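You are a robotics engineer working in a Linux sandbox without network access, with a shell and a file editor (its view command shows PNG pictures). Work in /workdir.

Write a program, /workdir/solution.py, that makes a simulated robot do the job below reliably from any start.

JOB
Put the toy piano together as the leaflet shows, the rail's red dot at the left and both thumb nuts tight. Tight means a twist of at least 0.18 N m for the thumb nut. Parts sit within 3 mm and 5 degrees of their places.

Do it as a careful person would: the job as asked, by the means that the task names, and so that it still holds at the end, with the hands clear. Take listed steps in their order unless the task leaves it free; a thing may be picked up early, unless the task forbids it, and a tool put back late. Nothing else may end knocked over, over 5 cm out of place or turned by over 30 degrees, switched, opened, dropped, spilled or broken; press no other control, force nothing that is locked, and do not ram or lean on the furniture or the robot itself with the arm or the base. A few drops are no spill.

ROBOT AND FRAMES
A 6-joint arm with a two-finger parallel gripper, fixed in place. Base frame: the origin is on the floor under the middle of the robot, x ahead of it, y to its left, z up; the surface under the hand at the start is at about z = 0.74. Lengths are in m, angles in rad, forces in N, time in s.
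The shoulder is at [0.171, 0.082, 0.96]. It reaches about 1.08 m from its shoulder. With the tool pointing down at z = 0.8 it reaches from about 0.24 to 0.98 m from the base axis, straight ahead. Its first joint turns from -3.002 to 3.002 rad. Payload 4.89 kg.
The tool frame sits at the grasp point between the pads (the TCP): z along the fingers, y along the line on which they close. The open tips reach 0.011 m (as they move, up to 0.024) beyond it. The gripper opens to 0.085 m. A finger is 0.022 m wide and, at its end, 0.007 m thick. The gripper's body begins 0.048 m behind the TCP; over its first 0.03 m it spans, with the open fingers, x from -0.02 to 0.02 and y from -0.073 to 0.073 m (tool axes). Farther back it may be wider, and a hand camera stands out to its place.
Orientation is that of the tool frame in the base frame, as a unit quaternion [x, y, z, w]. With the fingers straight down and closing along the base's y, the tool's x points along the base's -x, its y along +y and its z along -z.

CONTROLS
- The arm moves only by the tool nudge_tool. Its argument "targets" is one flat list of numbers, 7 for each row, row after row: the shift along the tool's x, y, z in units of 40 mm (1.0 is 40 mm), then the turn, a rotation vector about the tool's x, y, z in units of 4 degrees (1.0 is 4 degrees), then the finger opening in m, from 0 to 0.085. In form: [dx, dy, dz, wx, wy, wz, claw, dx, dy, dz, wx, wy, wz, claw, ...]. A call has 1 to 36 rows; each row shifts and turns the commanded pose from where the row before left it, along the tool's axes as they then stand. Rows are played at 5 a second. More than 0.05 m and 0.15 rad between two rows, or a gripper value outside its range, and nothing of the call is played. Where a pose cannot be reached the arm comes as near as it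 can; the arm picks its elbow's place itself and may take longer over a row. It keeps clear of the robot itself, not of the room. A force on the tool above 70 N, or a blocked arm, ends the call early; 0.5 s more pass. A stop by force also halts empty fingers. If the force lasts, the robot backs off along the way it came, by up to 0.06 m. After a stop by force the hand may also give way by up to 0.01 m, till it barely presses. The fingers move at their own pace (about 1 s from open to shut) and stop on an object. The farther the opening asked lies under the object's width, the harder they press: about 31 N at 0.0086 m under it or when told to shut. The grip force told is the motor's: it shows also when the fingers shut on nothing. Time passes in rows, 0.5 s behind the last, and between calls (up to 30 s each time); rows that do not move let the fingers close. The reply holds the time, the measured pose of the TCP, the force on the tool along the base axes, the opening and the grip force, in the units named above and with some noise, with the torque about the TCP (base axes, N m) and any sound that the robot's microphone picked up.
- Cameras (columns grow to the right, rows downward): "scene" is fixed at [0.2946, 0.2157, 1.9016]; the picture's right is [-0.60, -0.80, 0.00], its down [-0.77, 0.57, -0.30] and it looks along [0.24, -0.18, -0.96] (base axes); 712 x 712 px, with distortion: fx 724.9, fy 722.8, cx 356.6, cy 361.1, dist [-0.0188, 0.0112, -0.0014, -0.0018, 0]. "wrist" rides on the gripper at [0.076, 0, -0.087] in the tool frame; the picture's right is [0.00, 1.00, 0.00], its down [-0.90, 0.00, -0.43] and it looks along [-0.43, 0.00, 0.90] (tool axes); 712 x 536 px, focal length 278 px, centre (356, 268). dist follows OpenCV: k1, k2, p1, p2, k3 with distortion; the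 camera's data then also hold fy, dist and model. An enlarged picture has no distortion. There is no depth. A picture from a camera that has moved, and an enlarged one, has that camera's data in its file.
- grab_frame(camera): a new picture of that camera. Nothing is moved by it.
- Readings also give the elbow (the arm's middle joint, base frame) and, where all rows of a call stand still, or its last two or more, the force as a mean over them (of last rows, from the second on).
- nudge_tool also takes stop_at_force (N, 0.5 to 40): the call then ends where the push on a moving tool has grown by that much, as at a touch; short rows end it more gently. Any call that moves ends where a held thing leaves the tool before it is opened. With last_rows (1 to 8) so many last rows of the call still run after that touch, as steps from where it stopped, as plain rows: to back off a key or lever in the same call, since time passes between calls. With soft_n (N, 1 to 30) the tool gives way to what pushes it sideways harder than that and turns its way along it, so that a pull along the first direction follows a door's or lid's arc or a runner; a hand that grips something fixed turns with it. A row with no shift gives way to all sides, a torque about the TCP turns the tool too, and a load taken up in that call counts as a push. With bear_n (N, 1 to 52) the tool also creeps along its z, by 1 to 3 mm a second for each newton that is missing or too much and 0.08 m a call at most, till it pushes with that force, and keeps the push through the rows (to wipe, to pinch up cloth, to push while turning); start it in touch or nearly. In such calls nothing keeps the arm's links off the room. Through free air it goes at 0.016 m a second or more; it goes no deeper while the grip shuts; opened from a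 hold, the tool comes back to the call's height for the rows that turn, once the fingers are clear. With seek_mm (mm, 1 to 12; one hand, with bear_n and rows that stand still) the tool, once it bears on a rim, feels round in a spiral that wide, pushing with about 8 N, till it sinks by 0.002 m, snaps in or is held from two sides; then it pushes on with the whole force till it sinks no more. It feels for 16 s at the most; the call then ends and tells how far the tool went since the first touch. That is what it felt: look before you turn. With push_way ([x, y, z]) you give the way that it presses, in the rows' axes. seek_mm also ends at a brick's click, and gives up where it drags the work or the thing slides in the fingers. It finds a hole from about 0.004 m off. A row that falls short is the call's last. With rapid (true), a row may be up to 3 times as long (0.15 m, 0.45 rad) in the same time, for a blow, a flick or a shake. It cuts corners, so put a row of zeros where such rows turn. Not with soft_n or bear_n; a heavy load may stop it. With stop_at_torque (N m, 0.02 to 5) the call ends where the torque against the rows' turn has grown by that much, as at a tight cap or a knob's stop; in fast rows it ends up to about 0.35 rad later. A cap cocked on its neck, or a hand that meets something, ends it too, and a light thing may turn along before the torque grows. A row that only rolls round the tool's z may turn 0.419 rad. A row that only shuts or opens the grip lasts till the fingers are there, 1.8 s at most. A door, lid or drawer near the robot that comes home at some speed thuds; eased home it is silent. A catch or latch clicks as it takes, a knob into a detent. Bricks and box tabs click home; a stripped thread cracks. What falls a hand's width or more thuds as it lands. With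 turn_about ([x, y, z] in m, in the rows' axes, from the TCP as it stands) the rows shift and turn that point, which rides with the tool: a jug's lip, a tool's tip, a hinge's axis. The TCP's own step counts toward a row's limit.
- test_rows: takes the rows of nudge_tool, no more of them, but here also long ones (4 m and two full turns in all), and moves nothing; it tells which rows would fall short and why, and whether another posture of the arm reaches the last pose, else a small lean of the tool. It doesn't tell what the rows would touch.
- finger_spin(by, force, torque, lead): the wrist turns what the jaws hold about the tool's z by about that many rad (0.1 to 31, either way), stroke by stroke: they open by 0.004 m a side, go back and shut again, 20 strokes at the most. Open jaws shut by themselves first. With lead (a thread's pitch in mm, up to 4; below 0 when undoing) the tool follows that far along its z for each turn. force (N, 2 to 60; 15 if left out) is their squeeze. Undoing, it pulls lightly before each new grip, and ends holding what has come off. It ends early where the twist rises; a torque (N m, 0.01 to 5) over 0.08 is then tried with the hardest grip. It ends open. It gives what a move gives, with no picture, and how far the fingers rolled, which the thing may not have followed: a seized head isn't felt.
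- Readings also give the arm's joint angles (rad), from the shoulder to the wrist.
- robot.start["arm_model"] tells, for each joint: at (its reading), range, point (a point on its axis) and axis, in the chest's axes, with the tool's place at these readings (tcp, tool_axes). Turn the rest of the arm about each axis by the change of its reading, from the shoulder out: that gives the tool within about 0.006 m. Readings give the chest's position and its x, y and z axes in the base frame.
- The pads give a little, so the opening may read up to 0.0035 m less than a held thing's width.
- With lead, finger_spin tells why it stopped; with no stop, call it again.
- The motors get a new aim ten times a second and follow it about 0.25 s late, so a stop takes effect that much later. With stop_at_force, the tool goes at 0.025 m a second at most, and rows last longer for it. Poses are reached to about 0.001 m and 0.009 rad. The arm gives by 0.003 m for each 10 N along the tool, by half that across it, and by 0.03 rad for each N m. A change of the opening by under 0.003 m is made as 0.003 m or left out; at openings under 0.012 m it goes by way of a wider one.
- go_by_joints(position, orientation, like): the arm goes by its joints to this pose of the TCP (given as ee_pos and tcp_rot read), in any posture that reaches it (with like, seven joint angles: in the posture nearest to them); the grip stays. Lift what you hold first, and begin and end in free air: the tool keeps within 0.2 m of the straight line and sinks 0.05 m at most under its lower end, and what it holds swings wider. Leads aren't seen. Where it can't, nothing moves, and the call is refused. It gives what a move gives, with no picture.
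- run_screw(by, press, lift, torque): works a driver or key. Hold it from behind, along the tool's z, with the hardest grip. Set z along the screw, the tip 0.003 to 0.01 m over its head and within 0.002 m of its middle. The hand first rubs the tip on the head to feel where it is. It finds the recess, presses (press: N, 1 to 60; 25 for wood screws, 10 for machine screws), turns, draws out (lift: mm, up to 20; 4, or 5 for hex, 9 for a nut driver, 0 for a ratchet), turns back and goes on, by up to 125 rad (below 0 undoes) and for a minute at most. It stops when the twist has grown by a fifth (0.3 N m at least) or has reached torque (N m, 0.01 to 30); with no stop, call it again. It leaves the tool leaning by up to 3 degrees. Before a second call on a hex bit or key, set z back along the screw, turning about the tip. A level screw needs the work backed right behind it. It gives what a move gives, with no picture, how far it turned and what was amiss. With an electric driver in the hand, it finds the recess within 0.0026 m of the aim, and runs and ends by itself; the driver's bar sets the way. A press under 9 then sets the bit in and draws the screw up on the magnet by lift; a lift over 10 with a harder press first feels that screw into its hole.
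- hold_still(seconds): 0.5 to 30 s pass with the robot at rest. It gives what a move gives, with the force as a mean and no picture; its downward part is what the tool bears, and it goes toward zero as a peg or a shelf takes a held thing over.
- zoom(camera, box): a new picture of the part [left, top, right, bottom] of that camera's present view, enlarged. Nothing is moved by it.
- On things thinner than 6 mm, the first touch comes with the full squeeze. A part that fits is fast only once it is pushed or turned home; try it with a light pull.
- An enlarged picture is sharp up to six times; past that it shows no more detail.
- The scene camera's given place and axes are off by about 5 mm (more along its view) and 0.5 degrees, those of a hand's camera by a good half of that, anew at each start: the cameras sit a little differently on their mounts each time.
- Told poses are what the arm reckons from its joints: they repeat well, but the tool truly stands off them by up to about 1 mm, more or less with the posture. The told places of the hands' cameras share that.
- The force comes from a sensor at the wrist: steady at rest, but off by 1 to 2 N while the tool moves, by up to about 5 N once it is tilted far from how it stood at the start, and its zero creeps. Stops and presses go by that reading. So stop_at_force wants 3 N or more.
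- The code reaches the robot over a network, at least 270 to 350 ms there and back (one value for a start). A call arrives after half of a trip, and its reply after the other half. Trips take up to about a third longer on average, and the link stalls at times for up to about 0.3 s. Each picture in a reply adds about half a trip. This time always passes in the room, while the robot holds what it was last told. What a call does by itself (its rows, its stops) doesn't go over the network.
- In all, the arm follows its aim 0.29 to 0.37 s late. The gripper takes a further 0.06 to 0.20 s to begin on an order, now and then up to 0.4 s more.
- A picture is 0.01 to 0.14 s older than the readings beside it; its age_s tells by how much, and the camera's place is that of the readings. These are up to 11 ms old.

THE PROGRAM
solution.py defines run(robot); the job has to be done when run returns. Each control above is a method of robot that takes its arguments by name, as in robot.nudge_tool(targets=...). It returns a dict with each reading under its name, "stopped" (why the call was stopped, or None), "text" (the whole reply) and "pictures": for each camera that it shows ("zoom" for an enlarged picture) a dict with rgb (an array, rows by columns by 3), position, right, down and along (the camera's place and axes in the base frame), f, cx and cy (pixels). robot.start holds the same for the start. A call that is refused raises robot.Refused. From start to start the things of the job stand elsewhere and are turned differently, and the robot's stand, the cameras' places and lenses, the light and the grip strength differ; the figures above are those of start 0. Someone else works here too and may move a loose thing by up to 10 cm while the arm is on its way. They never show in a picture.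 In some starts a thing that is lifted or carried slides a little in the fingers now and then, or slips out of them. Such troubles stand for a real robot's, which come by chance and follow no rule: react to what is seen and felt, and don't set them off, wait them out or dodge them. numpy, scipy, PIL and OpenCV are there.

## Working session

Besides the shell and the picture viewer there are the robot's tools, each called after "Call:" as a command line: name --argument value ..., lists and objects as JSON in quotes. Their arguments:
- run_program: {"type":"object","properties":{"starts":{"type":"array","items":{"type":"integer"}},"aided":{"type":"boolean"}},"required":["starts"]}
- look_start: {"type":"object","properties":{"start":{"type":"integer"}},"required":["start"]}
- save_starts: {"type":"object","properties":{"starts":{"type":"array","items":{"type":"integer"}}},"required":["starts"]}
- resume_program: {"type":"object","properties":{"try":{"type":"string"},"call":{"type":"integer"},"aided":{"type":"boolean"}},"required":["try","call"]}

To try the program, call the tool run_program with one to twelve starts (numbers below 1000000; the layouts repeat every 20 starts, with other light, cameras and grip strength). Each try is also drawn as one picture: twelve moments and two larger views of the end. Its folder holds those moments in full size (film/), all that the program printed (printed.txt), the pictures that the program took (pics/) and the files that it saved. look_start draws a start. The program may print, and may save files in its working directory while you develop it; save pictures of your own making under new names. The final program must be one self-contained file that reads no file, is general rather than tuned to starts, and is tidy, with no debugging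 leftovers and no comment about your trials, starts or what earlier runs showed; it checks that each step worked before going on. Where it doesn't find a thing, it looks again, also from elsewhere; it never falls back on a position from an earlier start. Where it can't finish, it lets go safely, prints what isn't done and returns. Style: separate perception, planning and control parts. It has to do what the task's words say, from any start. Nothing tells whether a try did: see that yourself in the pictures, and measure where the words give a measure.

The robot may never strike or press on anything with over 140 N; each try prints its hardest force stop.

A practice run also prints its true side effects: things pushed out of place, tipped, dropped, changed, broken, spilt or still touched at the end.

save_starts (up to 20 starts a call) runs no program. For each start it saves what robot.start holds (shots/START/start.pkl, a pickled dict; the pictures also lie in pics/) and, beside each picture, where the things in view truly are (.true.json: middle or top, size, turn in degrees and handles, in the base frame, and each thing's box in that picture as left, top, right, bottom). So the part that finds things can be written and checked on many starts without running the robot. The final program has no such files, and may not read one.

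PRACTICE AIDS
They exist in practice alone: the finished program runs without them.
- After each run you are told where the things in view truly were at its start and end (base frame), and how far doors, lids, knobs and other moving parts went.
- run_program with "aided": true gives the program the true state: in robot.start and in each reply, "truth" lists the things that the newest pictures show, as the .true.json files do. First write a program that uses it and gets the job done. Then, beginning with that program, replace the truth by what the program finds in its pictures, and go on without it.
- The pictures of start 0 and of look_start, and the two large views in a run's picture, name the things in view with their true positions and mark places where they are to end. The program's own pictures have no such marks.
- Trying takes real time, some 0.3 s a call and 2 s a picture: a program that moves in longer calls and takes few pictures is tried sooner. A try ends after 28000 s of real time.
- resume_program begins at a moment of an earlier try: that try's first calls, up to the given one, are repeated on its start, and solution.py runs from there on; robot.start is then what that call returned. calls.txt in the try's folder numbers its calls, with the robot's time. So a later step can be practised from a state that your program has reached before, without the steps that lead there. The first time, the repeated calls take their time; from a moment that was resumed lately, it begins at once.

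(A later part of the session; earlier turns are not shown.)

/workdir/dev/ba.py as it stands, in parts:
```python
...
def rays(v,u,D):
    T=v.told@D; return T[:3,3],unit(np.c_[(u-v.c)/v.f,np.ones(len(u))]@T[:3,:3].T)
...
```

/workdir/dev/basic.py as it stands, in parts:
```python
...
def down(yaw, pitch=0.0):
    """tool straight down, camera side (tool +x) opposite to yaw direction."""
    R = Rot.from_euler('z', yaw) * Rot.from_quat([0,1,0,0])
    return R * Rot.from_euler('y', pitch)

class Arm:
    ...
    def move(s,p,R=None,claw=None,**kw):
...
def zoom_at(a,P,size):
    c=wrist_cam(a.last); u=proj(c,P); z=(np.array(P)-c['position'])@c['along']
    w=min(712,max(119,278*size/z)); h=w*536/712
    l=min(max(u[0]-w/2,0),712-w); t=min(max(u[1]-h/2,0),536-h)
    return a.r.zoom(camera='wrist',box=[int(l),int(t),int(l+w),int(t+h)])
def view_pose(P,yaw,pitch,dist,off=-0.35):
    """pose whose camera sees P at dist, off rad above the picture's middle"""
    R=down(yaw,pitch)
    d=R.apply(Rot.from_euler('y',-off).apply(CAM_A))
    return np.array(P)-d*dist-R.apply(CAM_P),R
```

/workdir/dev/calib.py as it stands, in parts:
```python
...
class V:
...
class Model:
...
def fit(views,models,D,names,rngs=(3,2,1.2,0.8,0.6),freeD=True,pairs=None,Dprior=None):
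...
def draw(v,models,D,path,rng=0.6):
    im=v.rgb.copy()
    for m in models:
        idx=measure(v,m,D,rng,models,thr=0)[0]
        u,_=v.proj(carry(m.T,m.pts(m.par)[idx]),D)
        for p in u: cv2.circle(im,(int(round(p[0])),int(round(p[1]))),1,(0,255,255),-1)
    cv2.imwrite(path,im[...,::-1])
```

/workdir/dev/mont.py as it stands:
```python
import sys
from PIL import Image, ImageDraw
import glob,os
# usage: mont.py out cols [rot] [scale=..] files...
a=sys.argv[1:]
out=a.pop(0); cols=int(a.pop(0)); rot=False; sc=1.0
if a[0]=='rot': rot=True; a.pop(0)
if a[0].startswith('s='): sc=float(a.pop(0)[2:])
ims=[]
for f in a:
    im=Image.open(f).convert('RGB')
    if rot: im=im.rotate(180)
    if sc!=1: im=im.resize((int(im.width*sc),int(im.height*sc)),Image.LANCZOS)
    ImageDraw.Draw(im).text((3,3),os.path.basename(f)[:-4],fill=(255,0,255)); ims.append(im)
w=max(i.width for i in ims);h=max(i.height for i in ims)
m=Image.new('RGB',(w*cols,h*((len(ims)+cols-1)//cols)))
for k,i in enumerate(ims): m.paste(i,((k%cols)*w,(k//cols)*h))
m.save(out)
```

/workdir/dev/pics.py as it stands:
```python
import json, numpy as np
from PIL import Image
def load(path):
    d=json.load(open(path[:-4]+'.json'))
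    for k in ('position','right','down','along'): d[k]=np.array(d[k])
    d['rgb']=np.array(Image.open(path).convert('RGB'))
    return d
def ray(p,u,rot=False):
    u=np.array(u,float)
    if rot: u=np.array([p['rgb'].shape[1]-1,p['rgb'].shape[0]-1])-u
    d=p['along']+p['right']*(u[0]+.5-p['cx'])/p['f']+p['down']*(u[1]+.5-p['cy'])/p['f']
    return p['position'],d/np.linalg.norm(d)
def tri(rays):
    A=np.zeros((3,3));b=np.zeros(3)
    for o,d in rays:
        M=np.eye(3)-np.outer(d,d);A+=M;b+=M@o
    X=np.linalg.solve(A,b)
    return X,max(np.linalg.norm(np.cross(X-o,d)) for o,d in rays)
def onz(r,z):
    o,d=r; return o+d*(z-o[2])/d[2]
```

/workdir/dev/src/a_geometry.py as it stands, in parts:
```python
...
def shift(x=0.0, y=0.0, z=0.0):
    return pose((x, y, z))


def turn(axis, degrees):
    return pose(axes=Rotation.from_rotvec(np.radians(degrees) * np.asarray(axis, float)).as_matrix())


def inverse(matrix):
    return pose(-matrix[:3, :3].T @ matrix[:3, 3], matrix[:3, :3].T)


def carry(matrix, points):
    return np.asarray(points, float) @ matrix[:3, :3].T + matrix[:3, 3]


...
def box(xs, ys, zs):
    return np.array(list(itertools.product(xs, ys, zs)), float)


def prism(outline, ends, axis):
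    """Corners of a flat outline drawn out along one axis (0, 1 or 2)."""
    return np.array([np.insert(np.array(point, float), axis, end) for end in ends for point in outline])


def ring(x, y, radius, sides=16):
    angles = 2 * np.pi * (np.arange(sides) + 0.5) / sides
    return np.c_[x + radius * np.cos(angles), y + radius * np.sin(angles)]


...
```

View /tmp/a.png

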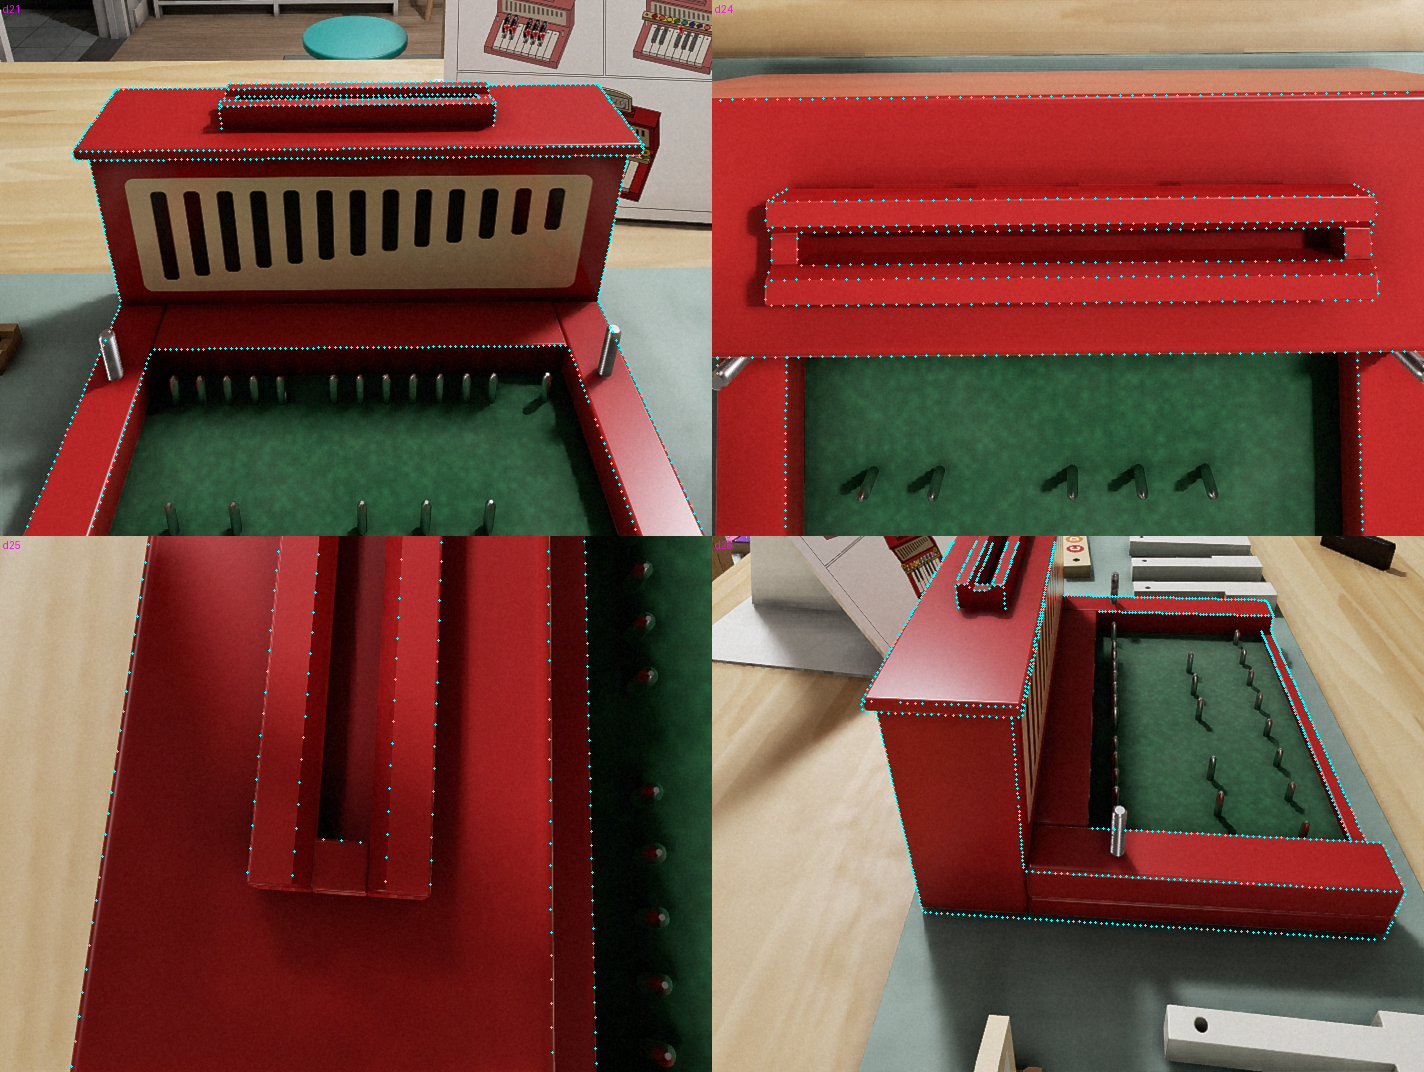

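```bash
cd /workdir/dev; cat > /tmp/t.py <<'E'
import sys; sys.path.insert(0,'/workdir/dev')
from calib import *
from ba import rays
from pics import tri
import pickle
D,TC,par=pickle.load(open('/tmp/case.pkl','rb'))
TC=TC@shift(z=0.6)
P={k:V(f'/workdir/runs/003_start0/pics/{k:03d}_zoom.png') for k in (12,13,25,26,29,40,47,50,53,54,57,59,62,66,67,69,51)}
P.update({100+k:V(f'/workdir/runs/004_start0/pics/{k:03d}_zoom.png') for k in (41,54,60,66,72,91,92,98,79,85)})
off={12:(0,0),13:(712,0),25:(0,536),26:(712,536),29:(0,1072),40:(712,1072),47:(0,0),50:(712,0),53:(0,536),54:(712,536),57:(0,1072),62:(712,1072),141:(0,0),154:(712,0),160:(0,536),166:(712,536),172:(0,1072),191:(712,1072)}
def R(k,u,v):
    o,d=rays(P[k],np.array([[711-(u-off[k][0]),535-(v-off[k][1])]],float),D); return o,d[0]
def T(n,*a):
    X_,e=tri([R(*x) for x in a]); print(n,carry(inverse(TC),X_),round(e,2))
T('studL',(12,64,62),(26,824,567),(166,1119,809))
T('studR',(13,1378,56),(25,591,676),(29,605,1558),(141,614,327))
for a,b in zip([(257,133),(320,132),(381,131),(444,130),(507,130),(631,130),(693,129),(286,398),(422,396),(696,394)],[(988,686),(1045,686),(1104,686),(1163,685),(1222,684),(1340,684),(1399,684),(974,871),(1117,869),(1402,866)]):
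    T('pin',(12,*a),(26,*b))
T('last',(13,1187,130),(25,526,722),(29,546,1487))
T('sharp',(13,1023,398),(25,474,797),(29,384,1449))
T('sharp1',(12,286,398),(172,636,1116),(26,974,871))
T('front8',(25,595,881),(29,325,1586))
T('front1',(25,124,885),(29,198,1213),(172,559,1184))
# parts
def key(l,r):
    def f(p):
        h=p['w']; s=[box((-h,h),(p['yf'],p['yn'] if l or r else p['yb']),(0,p['h']))]
        if l or r: s.append(box((-p['t'] if l else -h,p['t'] if r else h),(p['yn'],p['yb']),(0,p['h'])))
        return s,[(prism(ring(0,0,p['hr']),[p['h']],2),Z)]
    return f
def sharp(p):
    w=(-p['sw'],p['sw'])
    return [prism([(p['sf'],0),(p['sn'],0),(p['sn'],p['sh']),(p['sc'],p['sh']),(p['sf'],p['sz'])],w,0),box(w,(p['sn'],p['sb']),(0,p['st']))],[(prism(ring(0,0,p['shr']),[p['st']],2),Z)]
def rail(p):
    return [box((-p['rl'],p['rl']),(-p['rw'],p['rw']),(0,p['rh']))],[(prism(ring(g*p['rx'],0,p['rr']),[p['rh']],2),Z) for g in(-1,1)]+[(prism(ring((k-3.5)*p['pitch'],0,p['dot']),[p['rh']],2),Z) for k in range(8)]
def nut(p):
    return [prism(ring(0,0,p['nr'],12),(0,p['nh']),2)],[(prism(ring(0,0,p['nhr']),[p['nh']],2),Z)]
def rest(p):
    o=[(p['mw'],0),(p['mw'],p['m1']),(p['mx2'],p['m2']),(p['mx3'],p['m3'])]; o+=[(-x,z) for x,z in o[::-1]]
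    return [prism(o,(-p['mt'],p['mt']),1)],[(prism([(-p['px'],p['p0']),(p['px'],p['p0']),(p['px'],p['p1']),(-p['px'],p['p1'])],[-p['mt']],1),-Y)]
def stand(p):
    return [box((-61.3,61.3),(-10.3,10.3),(0,p['sth']))],[]
par=dict(w=11,yf=-108,yn=-65,yb=12,h=17,t=5.3,hr=2.4,sw=5.5,sf=-64,sn=-15,sh=28,sc=-62,sz=24,sb=12,st=17,shr=2.4,rl=119,rw=13,rh=14,rx=107,rr=3.6,pitch=23.5,dot=9,nr=13,nh=14,nhr=3.1,mw=55,m1=62,mx2=40,m2=71,mx3=15,m3=76,mt=3,px=48,p0=16,p1=60,sth=12)
K=lambda x,y,yaw,dy=48: shift(x,y,749)@turn(Z,yaw)@shift(y=dy)
fl=(0,1,2,5)
ms=[Model(key(0,1),par,K(565,-193.3,-88),fl),Model(key(1,1),par,K(563,190.7,-92),fl),Model(key(1,0),par,K(562,348.7,-88),fl),Model(key(0,1),par,K(563,243.7,-92),fl),Model(key(1,1),par,K(566,-299.3,-88),fl),Model(key(1,1),par,K(562,296.7,-92),fl),Model(key(1,0),par,K(565,-140.3,-88),fl),Model(key(0,0),par,K(565,-245.3,-92),fl),
 Model(sharp,par,K(588,410.7,94,26),fl,1.5),Model(sharp,par,K(562,471.7,-89,26),fl,1.5),Model(rail,par,K(689,-302.3,-84,0),fl),Model(nut,par,K(734,277.7,9,0),fl,1.5),Model(rest,par,K(678,265.7,-90,0)),Model(stand,par,K(678,265.7,-90,0),fl)]
views=[P[k] for k in (47,50,51,53,54,57,59,62,66,67,69,191,192,198,166)]
pr=lambda v,m: np.linalg.norm(v.told[:3,3]-m.T[:3,3])<260
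fit(views,ms,D,[],rngs=(3,2),freeD=False,pairs=pr)
fit(views,ms,D,[k for k in par],rngs=(2.5,1.5,1,0.7,0.5),freeD=False,pairs=pr)
for k in (47,53,57,62): draw(P[k],ms,D,f'/tmp/d{k}.png')
E
python3 /tmp/t.py | tail -n +1 | awk 'NR<=17 || NR>34'; python3 mont.py /tmp/a.png 2 rot /tmp/d47.png /tmp/d53.png /tmp/d57.png /tmp/d62.png
```

```text
studL [-106.6    12.85   60.55] 0.19
studR [107.87  13.65  58.49] 0.88
pin [-81.48  12.6   33.06] 0.04
pin [-70.02  12.8   32.77] 0.27
pin [-58.54  13.1   32.4 ] 0.13
pin [-46.75  13.16  32.45] 0.16
pin [-34.92  12.89  32.74] 0.19
pin [-11.58  12.76  32.53] 0.06
pin [ 0.09 13.02 32.19] 0.0
pin [-70.56 -38.03  32.22] 0.03
pin [-47.04 -37.87  32.17] 0.07
pin [  0.16 -38.    32.33] 0.04
last [82.65 13.08 32.22] 0.33
sharp [ 47.28 -38.01  31.9 ] 0.21
sharp1 [-64.14 -57.83  41.98] 22.93
front8 [ 82.71 -75.85  27.96] 0.05
front1 [-81.7  -76.69  28.44] 1.01
2.5 3750 med 0.071 D [ 0.63  0.68 -7.07 -0.12  0.28  0.26]
1.5 3725 med 0.06 D [ 0.63  0.68 -7.07 -0.12  0.28  0.26]
1 3725 med 0.054 D [ 0.63  0.68 -7.07 -0.12  0.28  0.26]
0.7 3722 med 0.05 D [ 0.63  0.68 -7.07 -0.12  0.28  0.26]
0.5 3719 med 0.048 D [ 0.63  0.68 -7.07 -0.12  0.28  0.26]
{'w': 11.07, 'yf': -108.16, 'yn': -65.24, 'yb': 11.82, 'h': 16.49, 't': 5.51, 'hr': 2.4, 'sw': 5.37, 'sf': -63.28, 'sn': -15.0, 'sh': 27.7, 'sc': -61.43, 'sz': 24.12, 'sb': 11.92, 'st': 16.71, 'shr': 2.58, 'rl': 118.87, 'rw': 12.91, 'rh': 13.5, 'rx': 107.01, 'rr': 3.59, 'pitch': 23.55, 'dot': 9.22, 'nr': 13.0, 'nh': 14.0, 'nhr': 3.1, 'mw': 55.0, 'm1': 62.0, 'mx2': 40.0, 'm2': 71.0, 'mx3': 15.0, 'm3': 76.0, 'mt': 3.0, 'px': 48.0, 'p0': 16.0, 'p1': 60.0, 'sth': 12.0}
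[ 613.17 -190.96  749.19] [-87.83   0.     0.  ]
[610.75 189.29 749.56] [-91.82   0.     0.  ]
[610.2  350.77 749.36] [-87.77   0.     0.  ]
[610.64 242.53 749.71] [-91.64   0.     0.  ]
[ 613.53 -296.86  749.26] [-87.84   0.     0.  ]
[610.4  295.49 749.71] [-91.66   0.     0.  ]
[ 612.97 -138.62  749.  ] [-88.   0.   0.]
[ 613.37 -246.31  749.26] [-91.73   0.     0.  ]
[561.75 409.65 749.43] [93.58  0.    0.  ]
[587.25 472.18 749.23] [-88.7   0.    0. ]
[ 688.55 -301.8   749.28] [-84.18   0.     0.  ]
[734.  277.7 749. ] [9. 0. 0.]
[690.88 243.65 742.5 ] [-98.56 -19.71   8.6 ]
[677.99 266.43 748.8 ] [-85.8   0.    0. ]
```

View /tmp/a.png

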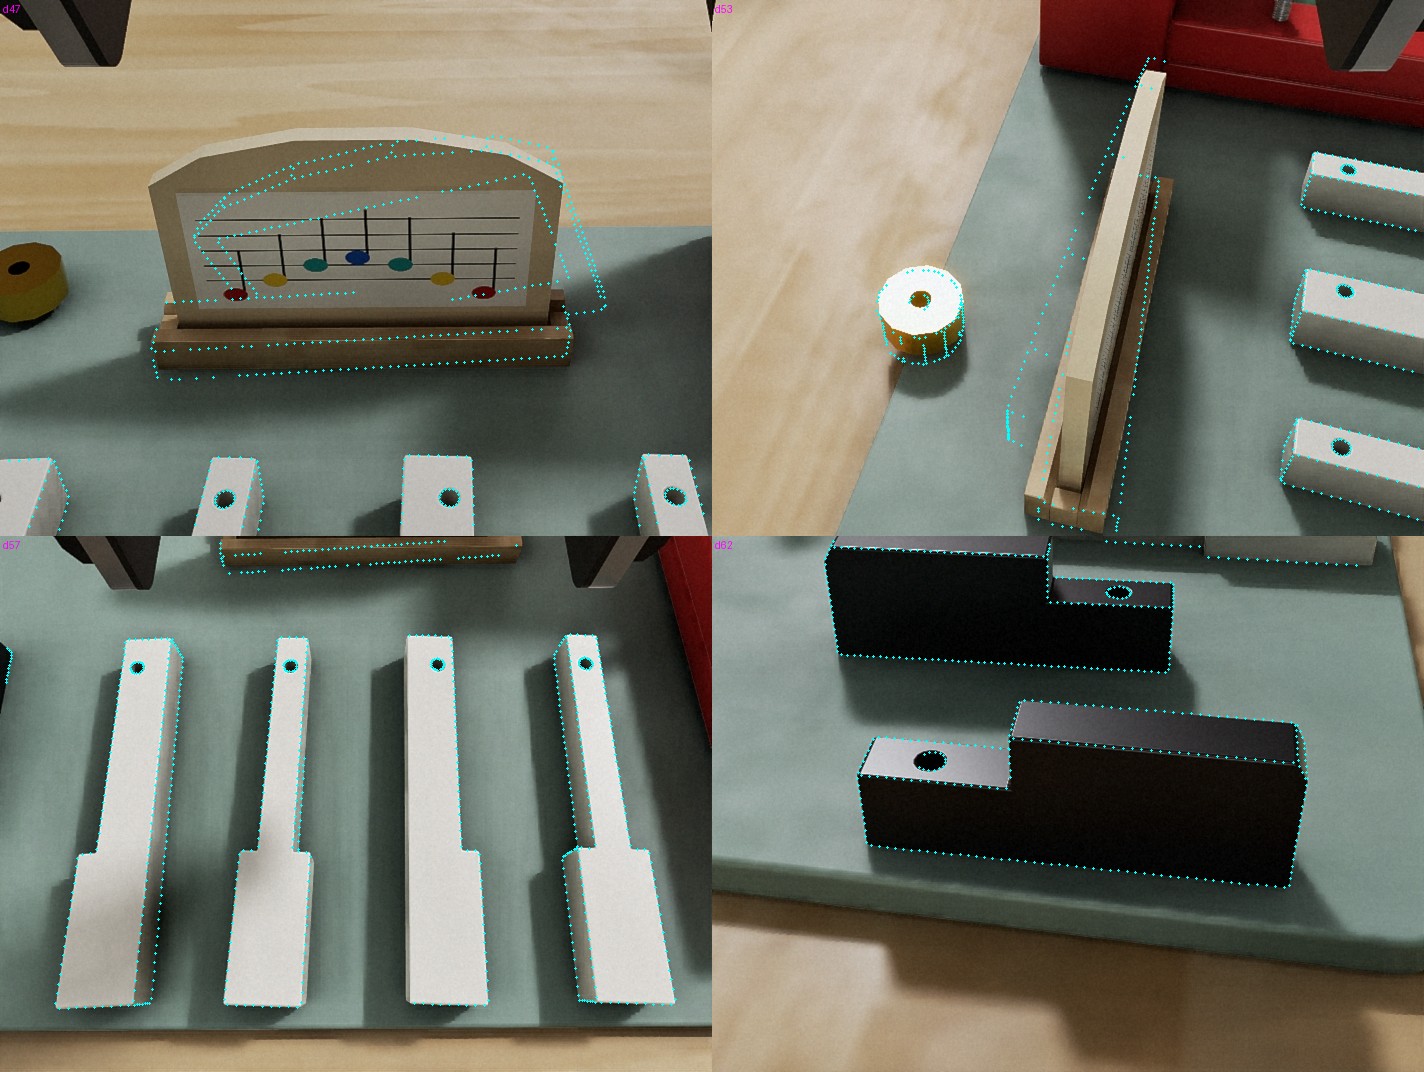

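```bash
cd /workdir/dev; python3 - <<'E'
s=open('/tmp/t.py').read()
i=s.index("views=[P[k] for k in (47,50")
j=s.index("T('studL'"); k=s.index("# parts")
s=s[:j]+s[k:i]+'''
views=[P[k] for k in (47,50,51,53,54)]
par.update(m1=63,mx2=41,m2=71,mx3=15,m3=76,p0=19,p1=59)
ms=ms[-3:]; ms[1].free=[0,1,5]; ms[1].T=shift(678,266,749.3)@turn(Z,-89.8); ms[2].T=ms[1].T.copy(); ms[2].free=[0,1,5]
nm='nr nh nhr mw m1 mx2 m2 mx3 m3 px p0 p1'.split()
fit(views,ms,D,nm,rngs=(3,2.5,2),freeD=False)
ms[1].free=[0,1,3,4,5]
fit(views,ms,D,nm+['mt','sth'],rngs=(1.5,1,0.7,0.5),freeD=False)
for k in (47,53): draw(P[k],ms,D,f'/tmp/d{k}.png')
'''
exec(s)
E
python3 mont.py /tmp/a.png 2 rot /tmp/d47.png /tmp/d53.png
```

```text
3 1545 med 0.159 D [ 0.63  0.68 -7.07 -0.12  0.28  0.26]
2.5 1569 med 0.133 D [ 0.63  0.68 -7.07 -0.12  0.28  0.26]
2 1486 med 0.107 D [ 0.63  0.68 -7.07 -0.12  0.28  0.26]
{'nr': 13.0, 'nh': 11.03, 'nhr': 3.26, 'mw': 54.98, 'm1': 62.28, 'mx2': 40.25, 'm2': 71.16, 'mx3': 15.09, 'm3': 76.23, 'px': 48.14, 'p0': 17.87, 'p1': 59.9}
[733.35 277.43 753.99] [14.86  0.    0.  ]
[677.55 266.14 749.3 ] [-89.79   0.     0.  ]
[677.52 266.12 749.3 ] [-89.87   0.     0.  ]
1.5 1428 med 0.083 D [ 0.63  0.68 -7.07 -0.12  0.28  0.26]
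1 1400 med 0.066 D [ 0.63  0.68 -7.07 -0.12  0.28  0.26]
0.7 1438 med 0.059 D [ 0.63  0.68 -7.07 -0.12  0.28  0.26]
0.5 1379 med 0.051 D [ 0.63  0.68 -7.07 -0.12  0.28  0.26]
{'nr': 13.05, 'nh': 10.91, 'nhr': 3.26, 'mw': 54.95, 'm1': 62.32, 'mx2': 39.99, 'm2': 71.24, 'mx3': 14.97, 'm3': 76.22, 'px': 48.06, 'p0': 18.1, 'p1': 60.01, 'mt': 3.07, 'sth': 11.42}
[733.38 277.41 754.08] [22.78  0.    0.  ]
[677.34 266.11 749.3 ] [-89.75  -0.    -0.16]
[677.47 266.06 749.3 ] [-89.78   0.     0.  ]
```

View /tmp/a.png

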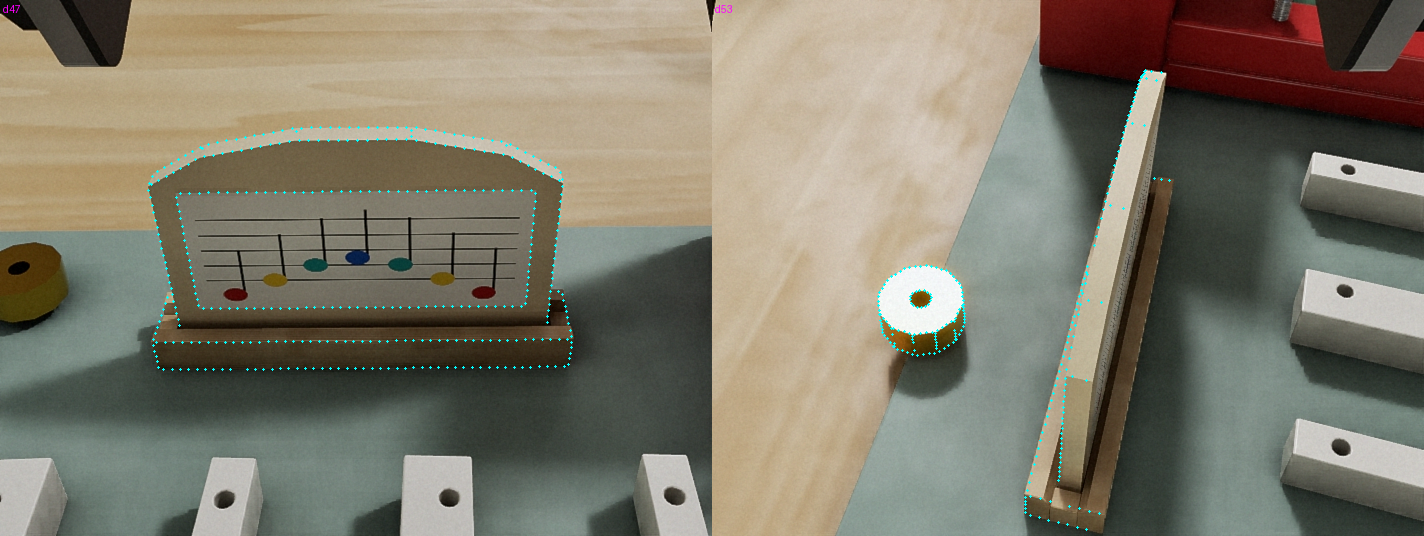

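```bash
cd /workdir; grep -h -o '{"name": "thumb nut[^}]*}' shots/*/pics/*.true.json | head -5; cat dev/basic.py > solution.py; cat >> solution.py <<'E'
import time
def run(robot):
    a=Arm(robot); t0=time.time()
    a.move([0.6,0.0,1.0],down(0))
    for k in range(4): a.move(a.p+[0.0002,0.0002,0.0002])
    for k in range(6): a.move(a.p-[0.0002,0.0002,0.0002])
    print(robot.hold_still(seconds=2)['text'])
    print('t',time.time()-t0)
    for k in range(3):
        a.move(a.p+[0.03,0.05*k,-0.02],down(0.3*k,-0.2*k)); r=robot.grab_frame(camera='wrist'); print(list(r))
        w=r['pictures']['wrist']; R=Rot.from_quat(a.last['tcp_rot']); print(R.inv().apply(w['position']-a.last['ee_pos']),R.inv().apply(w['along']),R.inv().apply(w['right']))
    print('t',time.time()-t0)
    a.move([0.6,0.3,1.0],down(0))
    p,R=view_pose([0.734,0.277,0.756],-1.5,-0.95,0.16,off=-0.2); a.move([p[0],p[1]+0.03,1.0],R); a.move([p[0],p[1]+0.03,0.85],R); zoom_at(a,[0.734,0.277,0.756],0.05)
    a.move([p[0],p[1],1.0]); a.move([0.6,0.0,1.05],down(0),claw=0.03)
    print('t',time.time()-t0)
    print(a.last['text'])
    for by in (1.0,-1.0,3.0):
        try: print(robot.finger_spin(by=by,force=15,lead=1.0)['text'])
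        except robot.Refused as e: print('refused',e)
    print('t',time.time()-t0)
    print(robot.test_rows(targets=[0,0,0,0,0,60,0.03])['text'])
E
```

```text
(no output)
```

Call:
run_program --starts '[0]'

```text
start 0: the program ran to its end; ended at 46 s after 28 calls; force stops 0; side effects: none; picture: runs/005_start0/film.png
truly, at the start (base frame, m): toy piano case middle [0.629, 0.025, 0.819], turned -90.0 degrees; right-notched piano key middle [0.565, -0.194, 0.757], turned -88.0 degrees; twin-notched piano key middle [0.563, 0.19, 0.757], turned -92.0 degrees; left-notched piano key middle [0.562, 0.348, 0.757], turned -88.0 degrees; right-notched piano key middle [0.563, 0.243, 0.757], turned -92.0 degrees; twin-notched piano key middle [0.566, -0.3, 0.757], turned -88.0 degrees; twin-notched piano key middle [0.562, 0.296, 0.757], turned -92.0 degrees; left-notched piano key middle [0.565, -0.141, 0.757], turned -88.0 degrees; plain piano key middle [0.565, -0.246, 0.757], turned -92.0 degrees; sharp piano key middle [0.395, 0.413, 0.754], turned 124.0 degrees; sharp piano key middle [0.588, 0.41, 0.763], turned 94.0 degrees; sharp piano key middle [0.562, 0.471, 0.763], turned -89.0 degrees; sharp piano key middle [0.389, -0.266, 0.754], turned -145.0 degrees; sharp piano key middle [0.531, -0.4, 0.763], turned -77.0 degrees; key rail middle [0.689, -0.303, 0.756], turned -84.0 degrees; music rest middle [0.678, 0.265, 0.787], turned -90.0 degrees
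truly, at the end (base frame, m): toy piano case middle [0.629, 0.025, 0.819], turned -90.0 degrees; right-notched piano key middle [0.565, -0.194, 0.757], turned -88.0 degrees; twin-notched piano key middle [0.563, 0.19, 0.757], turned -92.0 degrees; left-notched piano key middle [0.562, 0.348, 0.757], turned -88.0 degrees; right-notched piano key middle [0.563, 0.243, 0.757], turned -92.0 degrees; twin-notched piano key middle [0.566, -0.3, 0.757], turned -88.0 degrees; twin-notched piano key middle [0.562, 0.296, 0.757], turned -92.0 degrees; left-notched piano key middle [0.565, -0.141, 0.757], turned -88.0 degrees; plain piano key middle [0.565, -0.246, 0.757], turned -92.0 degrees; sharp piano key middle [0.395, 0.413, 0.754], turned 124.0 degrees; sharp piano key middle [0.588, 0.41, 0.763], turned 94.0 degrees; sharp piano key middle [0.562, 0.471, 0.763], turned -89.0 degrees; sharp piano key middle [0.389, -0.266, 0.754], turned -145.0 degrees; sharp piano key middle [0.531, -0.4, 0.763], turned -77.0 degrees; key rail middle [0.689, -0.303, 0.756], turned -84.0 degrees; music rest middle [0.678, 0.265, 0.787], turned -90.0 degrees
] [-4.33747970e-01 -6.15993477e-04  9.01036114e-01] [-1.58584756e-03  9.99963138e-01 -8.75962563e-05]
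t 16.376097917556763
move [0.6 0.3 1. ] [0.5994, 0.3003, 1.0004] None []
move [0.7316 0.3408 1.    ] [0.7316, 0.3403, 1.001] None []
move [0.7316 0.3408 0.85  ] [0.7315, 0.3401, 0.8505] None []
move [0.7316 0.3108 1.    ] [0.7321, 0.31, 1.0009] None []
move [0.6  0.   1.05] [0.6002, -0.0009, 1.0511] None []
t 24.816953659057617
time: 37.5
ee_pos: [0.6002, -0.0009, 1.0511]
tcp_rot: [-0.001, 1.0, 0.003, 0.003]
force: [-0.2, -0.2, -0.4]
torque: [0.03, -0.03, 0.0]
grip_width: 0.0304
finger_force: 0.2
joint angles: [-0.255, 0.096, 0.0, 1.709, 1.808, 1.566, -0.257]
elbow: [0.101, -0.0028, 1.3828]
joints allow a turn about the tool's z of: [3.316, -2.793]
chest position: [-0.0001, -0.0003, 0.9602]
chest axes: [[1.0, -0.0001, 0.0], [0.0001, 1.0, 0.0001], [0.0, -0.0001, 1.0]]
time: 40.5
ee_pos: [0.6002, -0.0008, 1.0511]
tcp_rot: [0.001, 1.0, 0.002, 0.002]
force: [0.0, 0.1, -0.2]
mean force: [-0.12, 0.11, -0.17]
torque: [0.0, 0.01, 0.0]
grip_width: 0.0
finger_force: 25.2
joint angles: [-0.253, 0.096, 0.0, 1.707, 1.806, 1.567, -0.253]
elbow: [0.101, -0.0028, 1.3828]
chest position: [-0.0001, -0.0002, 0.9602]
chest axes: [[1.0, 0.0, 0.0], [0.0, 1.0, 0.0], [0.0, 0.0, 1.0]]
fingers rolled: 0.0
strokes: 0
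stopped: the jaws are shut, and hold nothing
time: 43.0
ee_pos: [0.6002, -0.0008, 1.0511]
tcp_rot: [0.001, 1.0, 0.002, 0.002]
force: [-0.3, 0.1, -0.2]
mean force: [-0.14, 0.08, -0.19]
torque: [-0.01, -0.03, -0.02]
grip_width: 0.0
finger_force: 25.0
joint angles: [-0.253, 0.096, 0.0, 1.707, 1.806, 1.567, -0.253]
elbow: [0.101, -0.0028, 1.3828]
chest position: [-0.0001, -0.0002, 0.9602]
chest axes: [[1.0, 0.0, 0.0], [0.0, 1.0, 0.0], [0.0, 0.0, 1.0]]
fingers rolled: 0.0
strokes: 0
stopped: the jaws are shut, and hold nothing
time: 45.3
ee_pos: [0.6002, -0.0008, 1.0511]
tcp_rot: [0.001, 1.0, 0.002, 0.003]
force: [-0.1, 0.3, 0.0]
mean force: [-0.16, 0.03, -0.15]
torque: [-0.04, -0.01, -0.01]
grip_width: 0.0
finger_force: 25.3
joint angles: [-0.253, 0.096, 0.0, 1.707, 1.806, 1.567, -0.253]
elbow: [0.101, -0.0028, 1.3828]
chest position: [-0.0001, -0.0002, 0.9602]
chest axes: [[1.0, 0.0, 0.0], [0.0, 1.0, 0.0], [0.0, 0.0, 1.0]]
fingers rolled: 0.0
strokes: 0
stopped: the jaws are shut, and hold nothing
t 30.971747636795044
would fall short: row 1 (row 1: joint 6 at its end (1 is at the shoulder); short by 0.001 m and 0.873 rad; another posture of the arm reaches the last pose)
```

```bash
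cd /workdir/runs/005_start0; grep -v -e chest -e elbow printed.txt; ls pics; tail -8 calls.txt
```

```text
move [0.6 0.  1. ] [0.6002, -0.0006, 1.0002] None []
move [6.0020e-01 2.0000e-04 1.0002e+00] [0.6002, -0.0006, 1.0002] None []
move [6.0040e-01 4.0000e-04 1.0004e+00] [0.6002, -0.0006, 1.0002] None []
move [6.0060e-01 6.0000e-04 1.0006e+00] [0.6007, 0.0005, 1.0002] None []
move [6.0080e-01 8.0000e-04 1.0008e+00] [0.6008, 0.0003, 1.0014] None []
move [6.0060e-01 6.0000e-04 1.0006e+00] [0.6005, 0.0006, 1.0002] None []
move [6.0040e-01 4.0000e-04 1.0004e+00] [0.6005, 0.0006, 1.0002] None []
move [6.0020e-01 2.0000e-04 1.0002e+00] [0.6002, -0.0005, 1.0002] None []
move [0.6 0.  1. ] [0.6002, -0.0004, 1.0002] None []
move [ 5.998e-01 -2.000e-04  9.998e-01] [0.6003, -0.0004, 1.0003] None []
move [ 5.996e-01 -4.000e-04  9.996e-01] [0.5997, -0.0012, 0.9992] None []
time: 18.4
ee_pos: [0.5998, -0.0012, 0.9993]
tcp_rot: [0.0, 1.0, 0.0, 0.0]
force: [-0.2, 0.1, 0.1]
mean force: [-0.01, -0.01, -0.03]
torque: [-0.01, -0.04, 0.0]
grip_width: 0.0851
finger_force: 0.0
joint angles: [-0.253, 0.133, 0.0, 1.803, 1.936, 1.571, -0.253]
t 10.607134580612183
move [ 6.296e-01 -4.000e-04  9.796e-01] [0.6297, -0.0013, 0.9796] None []
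['stopped', 'text', 'taken', 'pictures']
[ 0.07714698  0.0012     -0.08659211] [-4.34306540e-01  3.00000000e-04  9.00769987e-01] [-2.97597610e-04  1.00000000e+00 -6.01195195e-04]
move [0.6596 0.0496 0.9596] [0.6598, 0.0494, 0.9603] None []
['stopped', 'text', 'taken', 'pictures']
[ 0.07677699  0.00057986 -0.08679918] [-4.33363641e-01 -2.74896407e-04  9.01217454e-01] [-2.20005031e-03  1.00003790e+00 -7.06594154e-04]
move [0.6896 0.1496 0.9396] [0.6894, 0.1497, 0.9393] None []
['stopped', 'text', 'taken', 'pictures']
[ 0.07653707  0.00026379 -0.08712736] [-4.33747970e-01 -6.15993477e-04  9.01036114e-01] [-1.58584756e-03  9.99963138e-01 -8.75962563e-05]
t 16.376097917556763
move [0.6 0.3 1. ] [0.5994, 0.3003, 1.0004] None []
move [0.7316 0.3408 1.    ] [0.7316, 0.3403, 1.001] None []
move [0.7316 0.3408 0.85  ] [0.7315, 0.3401, 0.8505] None []
move [0.7316 0.3108 1.    ] [0.7321, 0.31, 1.0009] None []
move [0.6  0.   1.05] [0.6002, -0.0009, 1.0511] None []
t 24.816953659057617
time: 37.5
ee_pos: [0.6002, -0.0009, 1.0511]
tcp_rot: [-0.001, 1.0, 0.003, 0.003]
force: [-0.2, -0.2, -0.4]
torque: [0.03, -0.03, 0.0]
grip_width: 0.0304
finger_force: 0.2
joint angles: [-0.255, 0.096, 0.0, 1.709, 1.808, 1.566, -0.257]
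joints allow a turn about the tool's z of: [3.316, -2.793]
time: 40.5
ee_pos: [0.6002, -0.0008, 1.0511]
tcp_rot: [0.001, 1.0, 0.002, 0.002]
force: [0.0, 0.1, -0.2]
mean force: [-0.12, 0.11, -0.17]
torque: [0.0, 0.01, 0.0]
grip_width: 0.0
finger_force: 25.2
joint angles: [-0.253, 0.096, 0.0, 1.707, 1.806, 1.567, -0.253]
fingers rolled: 0.0
strokes: 0
stopped: the jaws are shut, and hold nothing
time: 43.0
ee_pos: [0.6002, -0.0008, 1.0511]
tcp_rot: [0.001, 1.0, 0.002, 0.002]
force: [-0.3, 0.1, -0.2]
mean force: [-0.14, 0.08, -0.19]
torque: [-0.01, -0.03, -0.02]
grip_width: 0.0
finger_force: 25.0
joint angles: [-0.253, 0.096, 0.0, 1.707, 1.806, 1.567, -0.253]
fingers rolled: 0.0
strokes: 0
stopped: the jaws are shut, and hold nothing
time: 45.3
ee_pos: [0.6002, -0.0008, 1.0511]
tcp_rot: [0.001, 1.0, 0.002, 0.003]
force: [-0.1, 0.3, 0.0]
mean force: [-0.16, 0.03, -0.15]
torque: [-0.04, -0.01, -0.01]
grip_width: 0.0
finger_force: 25.3
joint angles: [-0.253, 0.096, 0.0, 1.707, 1.806, 1.567, -0.253]
fingers rolled: 0.0
strokes: 0
stopped: the jaws are shut, and hold nothing
t 30.971747636795044
would fall short: row 1 (row 1: joint 6 at its end (1 is at the shoulder); short by 0.001 m and 0.873 rad; another posture of the arm reaches the last pose)
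000_scene.json
000_scene.png
000_wrist.json
000_wrist.png
017_wrist.json
017_wrist.png
019_wrist.json
019_wrist.png
022_wrist.json
022_wrist.png
027_zoom.json
027_zoom.png
21 31.7 s nudge_tool
22 31.9 s zoom
23 33.8 s nudge_tool
24 37.5 s nudge_tool
25 40.5 s finger_spin
26 43.0 s finger_spin
27 45.3 s finger_spin
28 45.6 s test_rows
```

View /workdir/runs/005_start0/pics/027_zoom.png

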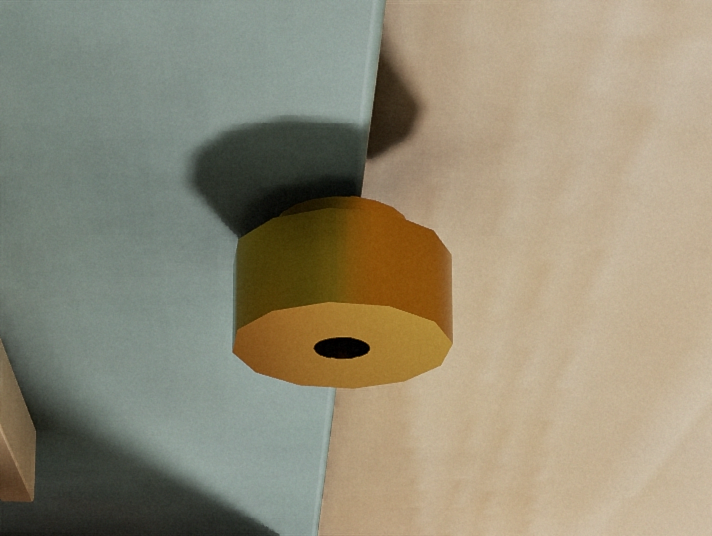

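```bash
cd /workdir; cat dev/basic.py > solution.py; cat >> solution.py <<'E'
import time,cv2
def run(robot):
    a=Arm(robot); a.move([0.6,0.0,1.0],down(0)); a.move([0.62,0.025,0.90],down(0,0.44))
    ref=None
    for k,d in enumerate([[0,0,0]]*2+[[0,0.25,0]]*6+[[0,-0.25,0]]*6+[[0.3,0,0]]*4+[[0,20,0],[0,-20,0],[0,-20,0],[0,20,0],[0,0,0]]):
        r=a.move(a.p+np.array(d)/1000)
        w=robot.zoom(camera='wrist',box=[296,200,416,290])['pictures']['zoom']
        g=cv2.cvtColor(w['rgb'],cv2.COLOR_RGB2GRAY).astype(np.float32)
        if ref is None: ref=(g,w,r,a.p.copy())
        s,_=cv2.phaseCorrelate(cv2.GaussianBlur(ref[0],(0,0),2),cv2.GaussianBlur(g,(0,0),2),cv2.createHanningWindow(g.shape[::-1],cv2.CV_32F))
        h=(w['position'][2]-0.765); hit=lambda w: w['position']+w['along']*(0.765-w['position'][2])/w['along'][2]
        print('X cmd',np.round((a.p-ref[3])*1000,2),'ee',np.round((np.array(r['ee_pos'])-ref[2]['ee_pos'])*1000,2),'cam',np.round((w['position']-ref[1]['position'])*1000,2),'hit',np.round((hit(w)-hit(ref[1]))[:2]*1000,2),'img',np.round(-np.array(s[::-1])*h/w['f']*1000,2),r['joint angles'])
E
```

```text
(no output)
```

Call:
run_program --starts '[0]'

```text
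start 0: the program ran to its end; ended at 42 s after 48 calls; force stops 0; side effects: none; picture: runs/006_start0/film.png
truly, at the start (base frame, m): toy piano case middle [0.629, 0.025, 0.819], turned -90.0 degrees; right-notched piano key middle [0.565, -0.194, 0.757], turned -88.0 degrees; twin-notched piano key middle [0.563, 0.19, 0.757], turned -92.0 degrees; left-notched piano key middle [0.562, 0.348, 0.757], turned -88.0 degrees; right-notched piano key middle [0.563, 0.243, 0.757], turned -92.0 degrees; twin-notched piano key middle [0.566, -0.3, 0.757], turned -88.0 degrees; twin-notched piano key middle [0.562, 0.296, 0.757], turned -92.0 degrees; left-notched piano key middle [0.565, -0.141, 0.757], turned -88.0 degrees; plain piano key middle [0.565, -0.246, 0.757], turned -92.0 degrees; sharp piano key middle [0.395, 0.413, 0.754], turned 124.0 degrees; sharp piano key middle [0.588, 0.41, 0.763], turned 94.0 degrees; sharp piano key middle [0.562, 0.471, 0.763], turned -89.0 degrees; sharp piano key middle [0.389, -0.266, 0.754], turned -145.0 degrees; sharp piano key middle [0.531, -0.4, 0.763], turned -77.0 degrees; key rail middle [0.689, -0.303, 0.756], turned -84.0 degrees; music rest middle [0.678, 0.265, 0.787], turned -90.0 degrees
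truly, at the end (base frame, m): toy piano case middle [0.629, 0.025, 0.819], turned -90.0 degrees; right-notched piano key middle [0.565, -0.194, 0.757], turned -88.0 degrees; twin-notched piano key middle [0.563, 0.19, 0.757], turned -92.0 degrees; left-notched piano key middle [0.562, 0.348, 0.757], turned -88.0 degrees; right-notched piano key middle [0.563, 0.243, 0.757], turned -92.0 degrees; twin-notched piano key middle [0.566, -0.3, 0.757], turned -88.0 degrees; twin-notched piano key middle [0.562, 0.296, 0.757], turned -92.0 degrees; left-notched piano key middle [0.565, -0.141, 0.757], turned -88.0 degrees; plain piano key middle [0.565, -0.246, 0.757], turned -92.0 degrees; sharp piano key middle [0.395, 0.413, 0.754], turned 124.0 degrees; sharp piano key middle [0.588, 0.41, 0.763], turned 94.0 degrees; sharp piano key middle [0.562, 0.471, 0.763], turned -89.0 degrees; sharp piano key middle [0.389, -0.266, 0.754], turned -145.0 degrees; sharp piano key middle [0.531, -0.4, 0.763], turned -77.0 degrees; key rail middle [0.689, -0.303, 0.756], turned -84.0 degrees; music rest middle [0.678, 0.265, 0.787], turned -90.0 degrees
0.148]
move [0.62   0.0255 0.9   ] [0.6202, 0.0249, 0.9] None []
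X cmd [0.  0.5 0. ] ee [ 0.   0.  -0.1] cam [-0.1 -0.1  0.2] hit [-0.17 -0.2 ] img [ 0.01 -0.02] [-0.164, 0.506, 0.0, 1.515, 1.588, 1.644, -0.148]
move [0.62   0.0253 0.9   ] [0.6201, 0.0249, 0.9] None []
X cmd [0.   0.25 0.  ] ee [-0.1  0.  -0.1] cam [-0.1 -0.1  0.2] hit [-0.17 -0.2 ] img [ 0.01 -0.02] [-0.164, 0.506, 0.0, 1.515, 1.588, 1.644, -0.148]
move [0.62  0.025 0.9  ] [0.6202, 0.0249, 0.9] None []
X cmd [0. 0. 0.] ee [ 0.   0.  -0.1] cam [-0.1 -0.1  0.2] hit [-0.17 -0.2 ] img [ 0.   -0.01] [-0.164, 0.506, 0.0, 1.515, 1.588, 1.644, -0.148]
move [0.6203 0.025  0.9   ] [0.6202, 0.0249, 0.9] None []
X cmd [0.3 0.  0. ] ee [ 0.   0.  -0.1] cam [-0.1 -0.1  0.2] hit [-0.17 -0.2 ] img [ 0.01 -0.02] [-0.164, 0.506, 0.0, 1.515, 1.588, 1.644, -0.148]
move [0.6206 0.025  0.9   ] [0.6211, 0.0241, 0.9003] None []
X cmd [0.6 0.  0. ] ee [ 0.9 -0.8  0.2] cam [ 0.7 -1.   0. ] hit [ 0.63 -1.12] img [ 0.87 -0.69] [-0.166, 0.508, 0.0, 1.511, 1.587, 1.644, -0.15]
move [0.6209 0.025  0.9   ] [0.6211, 0.0242, 0.9002] None []
X cmd [0.9 0.  0. ] ee [ 0.9 -0.7  0.1] cam [ 0.7 -0.9  0.1] hit [ 0.63 -1.02] img [ 0.86 -0.62] [-0.166, 0.508, 0.0, 1.511, 1.587, 1.644, -0.15]
move [0.6212 0.025  0.9   ] [0.6211, 0.0242, 0.9002] None []
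X cmd [1.2 0.  0. ] ee [ 0.9 -0.7  0.1] cam [ 0.7 -0.9  0.1] hit [ 0.63 -1.02] img [ 0.86 -0.63] [-0.166, 0.508, 0.0, 1.511, 1.587, 1.644, -0.15]
move [0.6212 0.045  0.9   ] [0.6212, 0.0452, 0.9003] None []
X cmd [ 1.2 20.   0. ] ee [ 1.  20.3  0.2] cam [ 1.  20.2 -0.1] hit [ 0.93 20.1 ] img [ 1.27 -3.22] [-0.133, 0.511, 0.0, 1.506, 1.583, 1.632, -0.12]
move [0.6212 0.025  0.9   ] [0.6215, 0.0241, 0.9004] None []
X cmd [ 1.2 -0.   0. ] ee [ 1.3 -0.8  0.3] cam [ 1.2 -0.9  0.3] hit [ 1.2  -0.97] img [ 1.34 -0.68] [-0.166, 0.508, 0.0, 1.51, 1.587, 1.642, -0.15]
move [0.6212 0.005  0.9   ] [0.6212, 0.0041, 0.9002] None []
X cmd [  1.2 -20.    0. ] ee [  1.  -20.8   0.1] cam [  1.  -20.7  -0.1] hit [  0.97 -20.68] img [1.01 2.93] [-0.197, 0.508, 0.0, 1.513, 1.59, 1.655, -0.178]
move [0.6212 0.025  0.9   ] [0.6216, 0.0245, 0.9003] None []
X cmd [ 1.2 -0.   0. ] ee [ 1.4 -0.4  0.2] cam [ 1.2 -0.6  0. ] hit [ 1.15 -0.8 ] img [ 1.35 -0.23] [-0.164, 0.51, 0.0, 1.51, 1.587, 1.644, -0.148]
move [0.6212 0.025  0.9   ] [0.6216, 0.0244, 0.9003] None []
X cmd [ 1.2 -0.   0. ] ee [ 1.4 -0.5  0.2] cam [ 1.2 -0.7  0. ] hit [ 1.18 -0.82] img [ 1.4  -0.48] [-0.166, 0.51, 0.0, 1.51, 1.587, 1.644, -0.15]
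```

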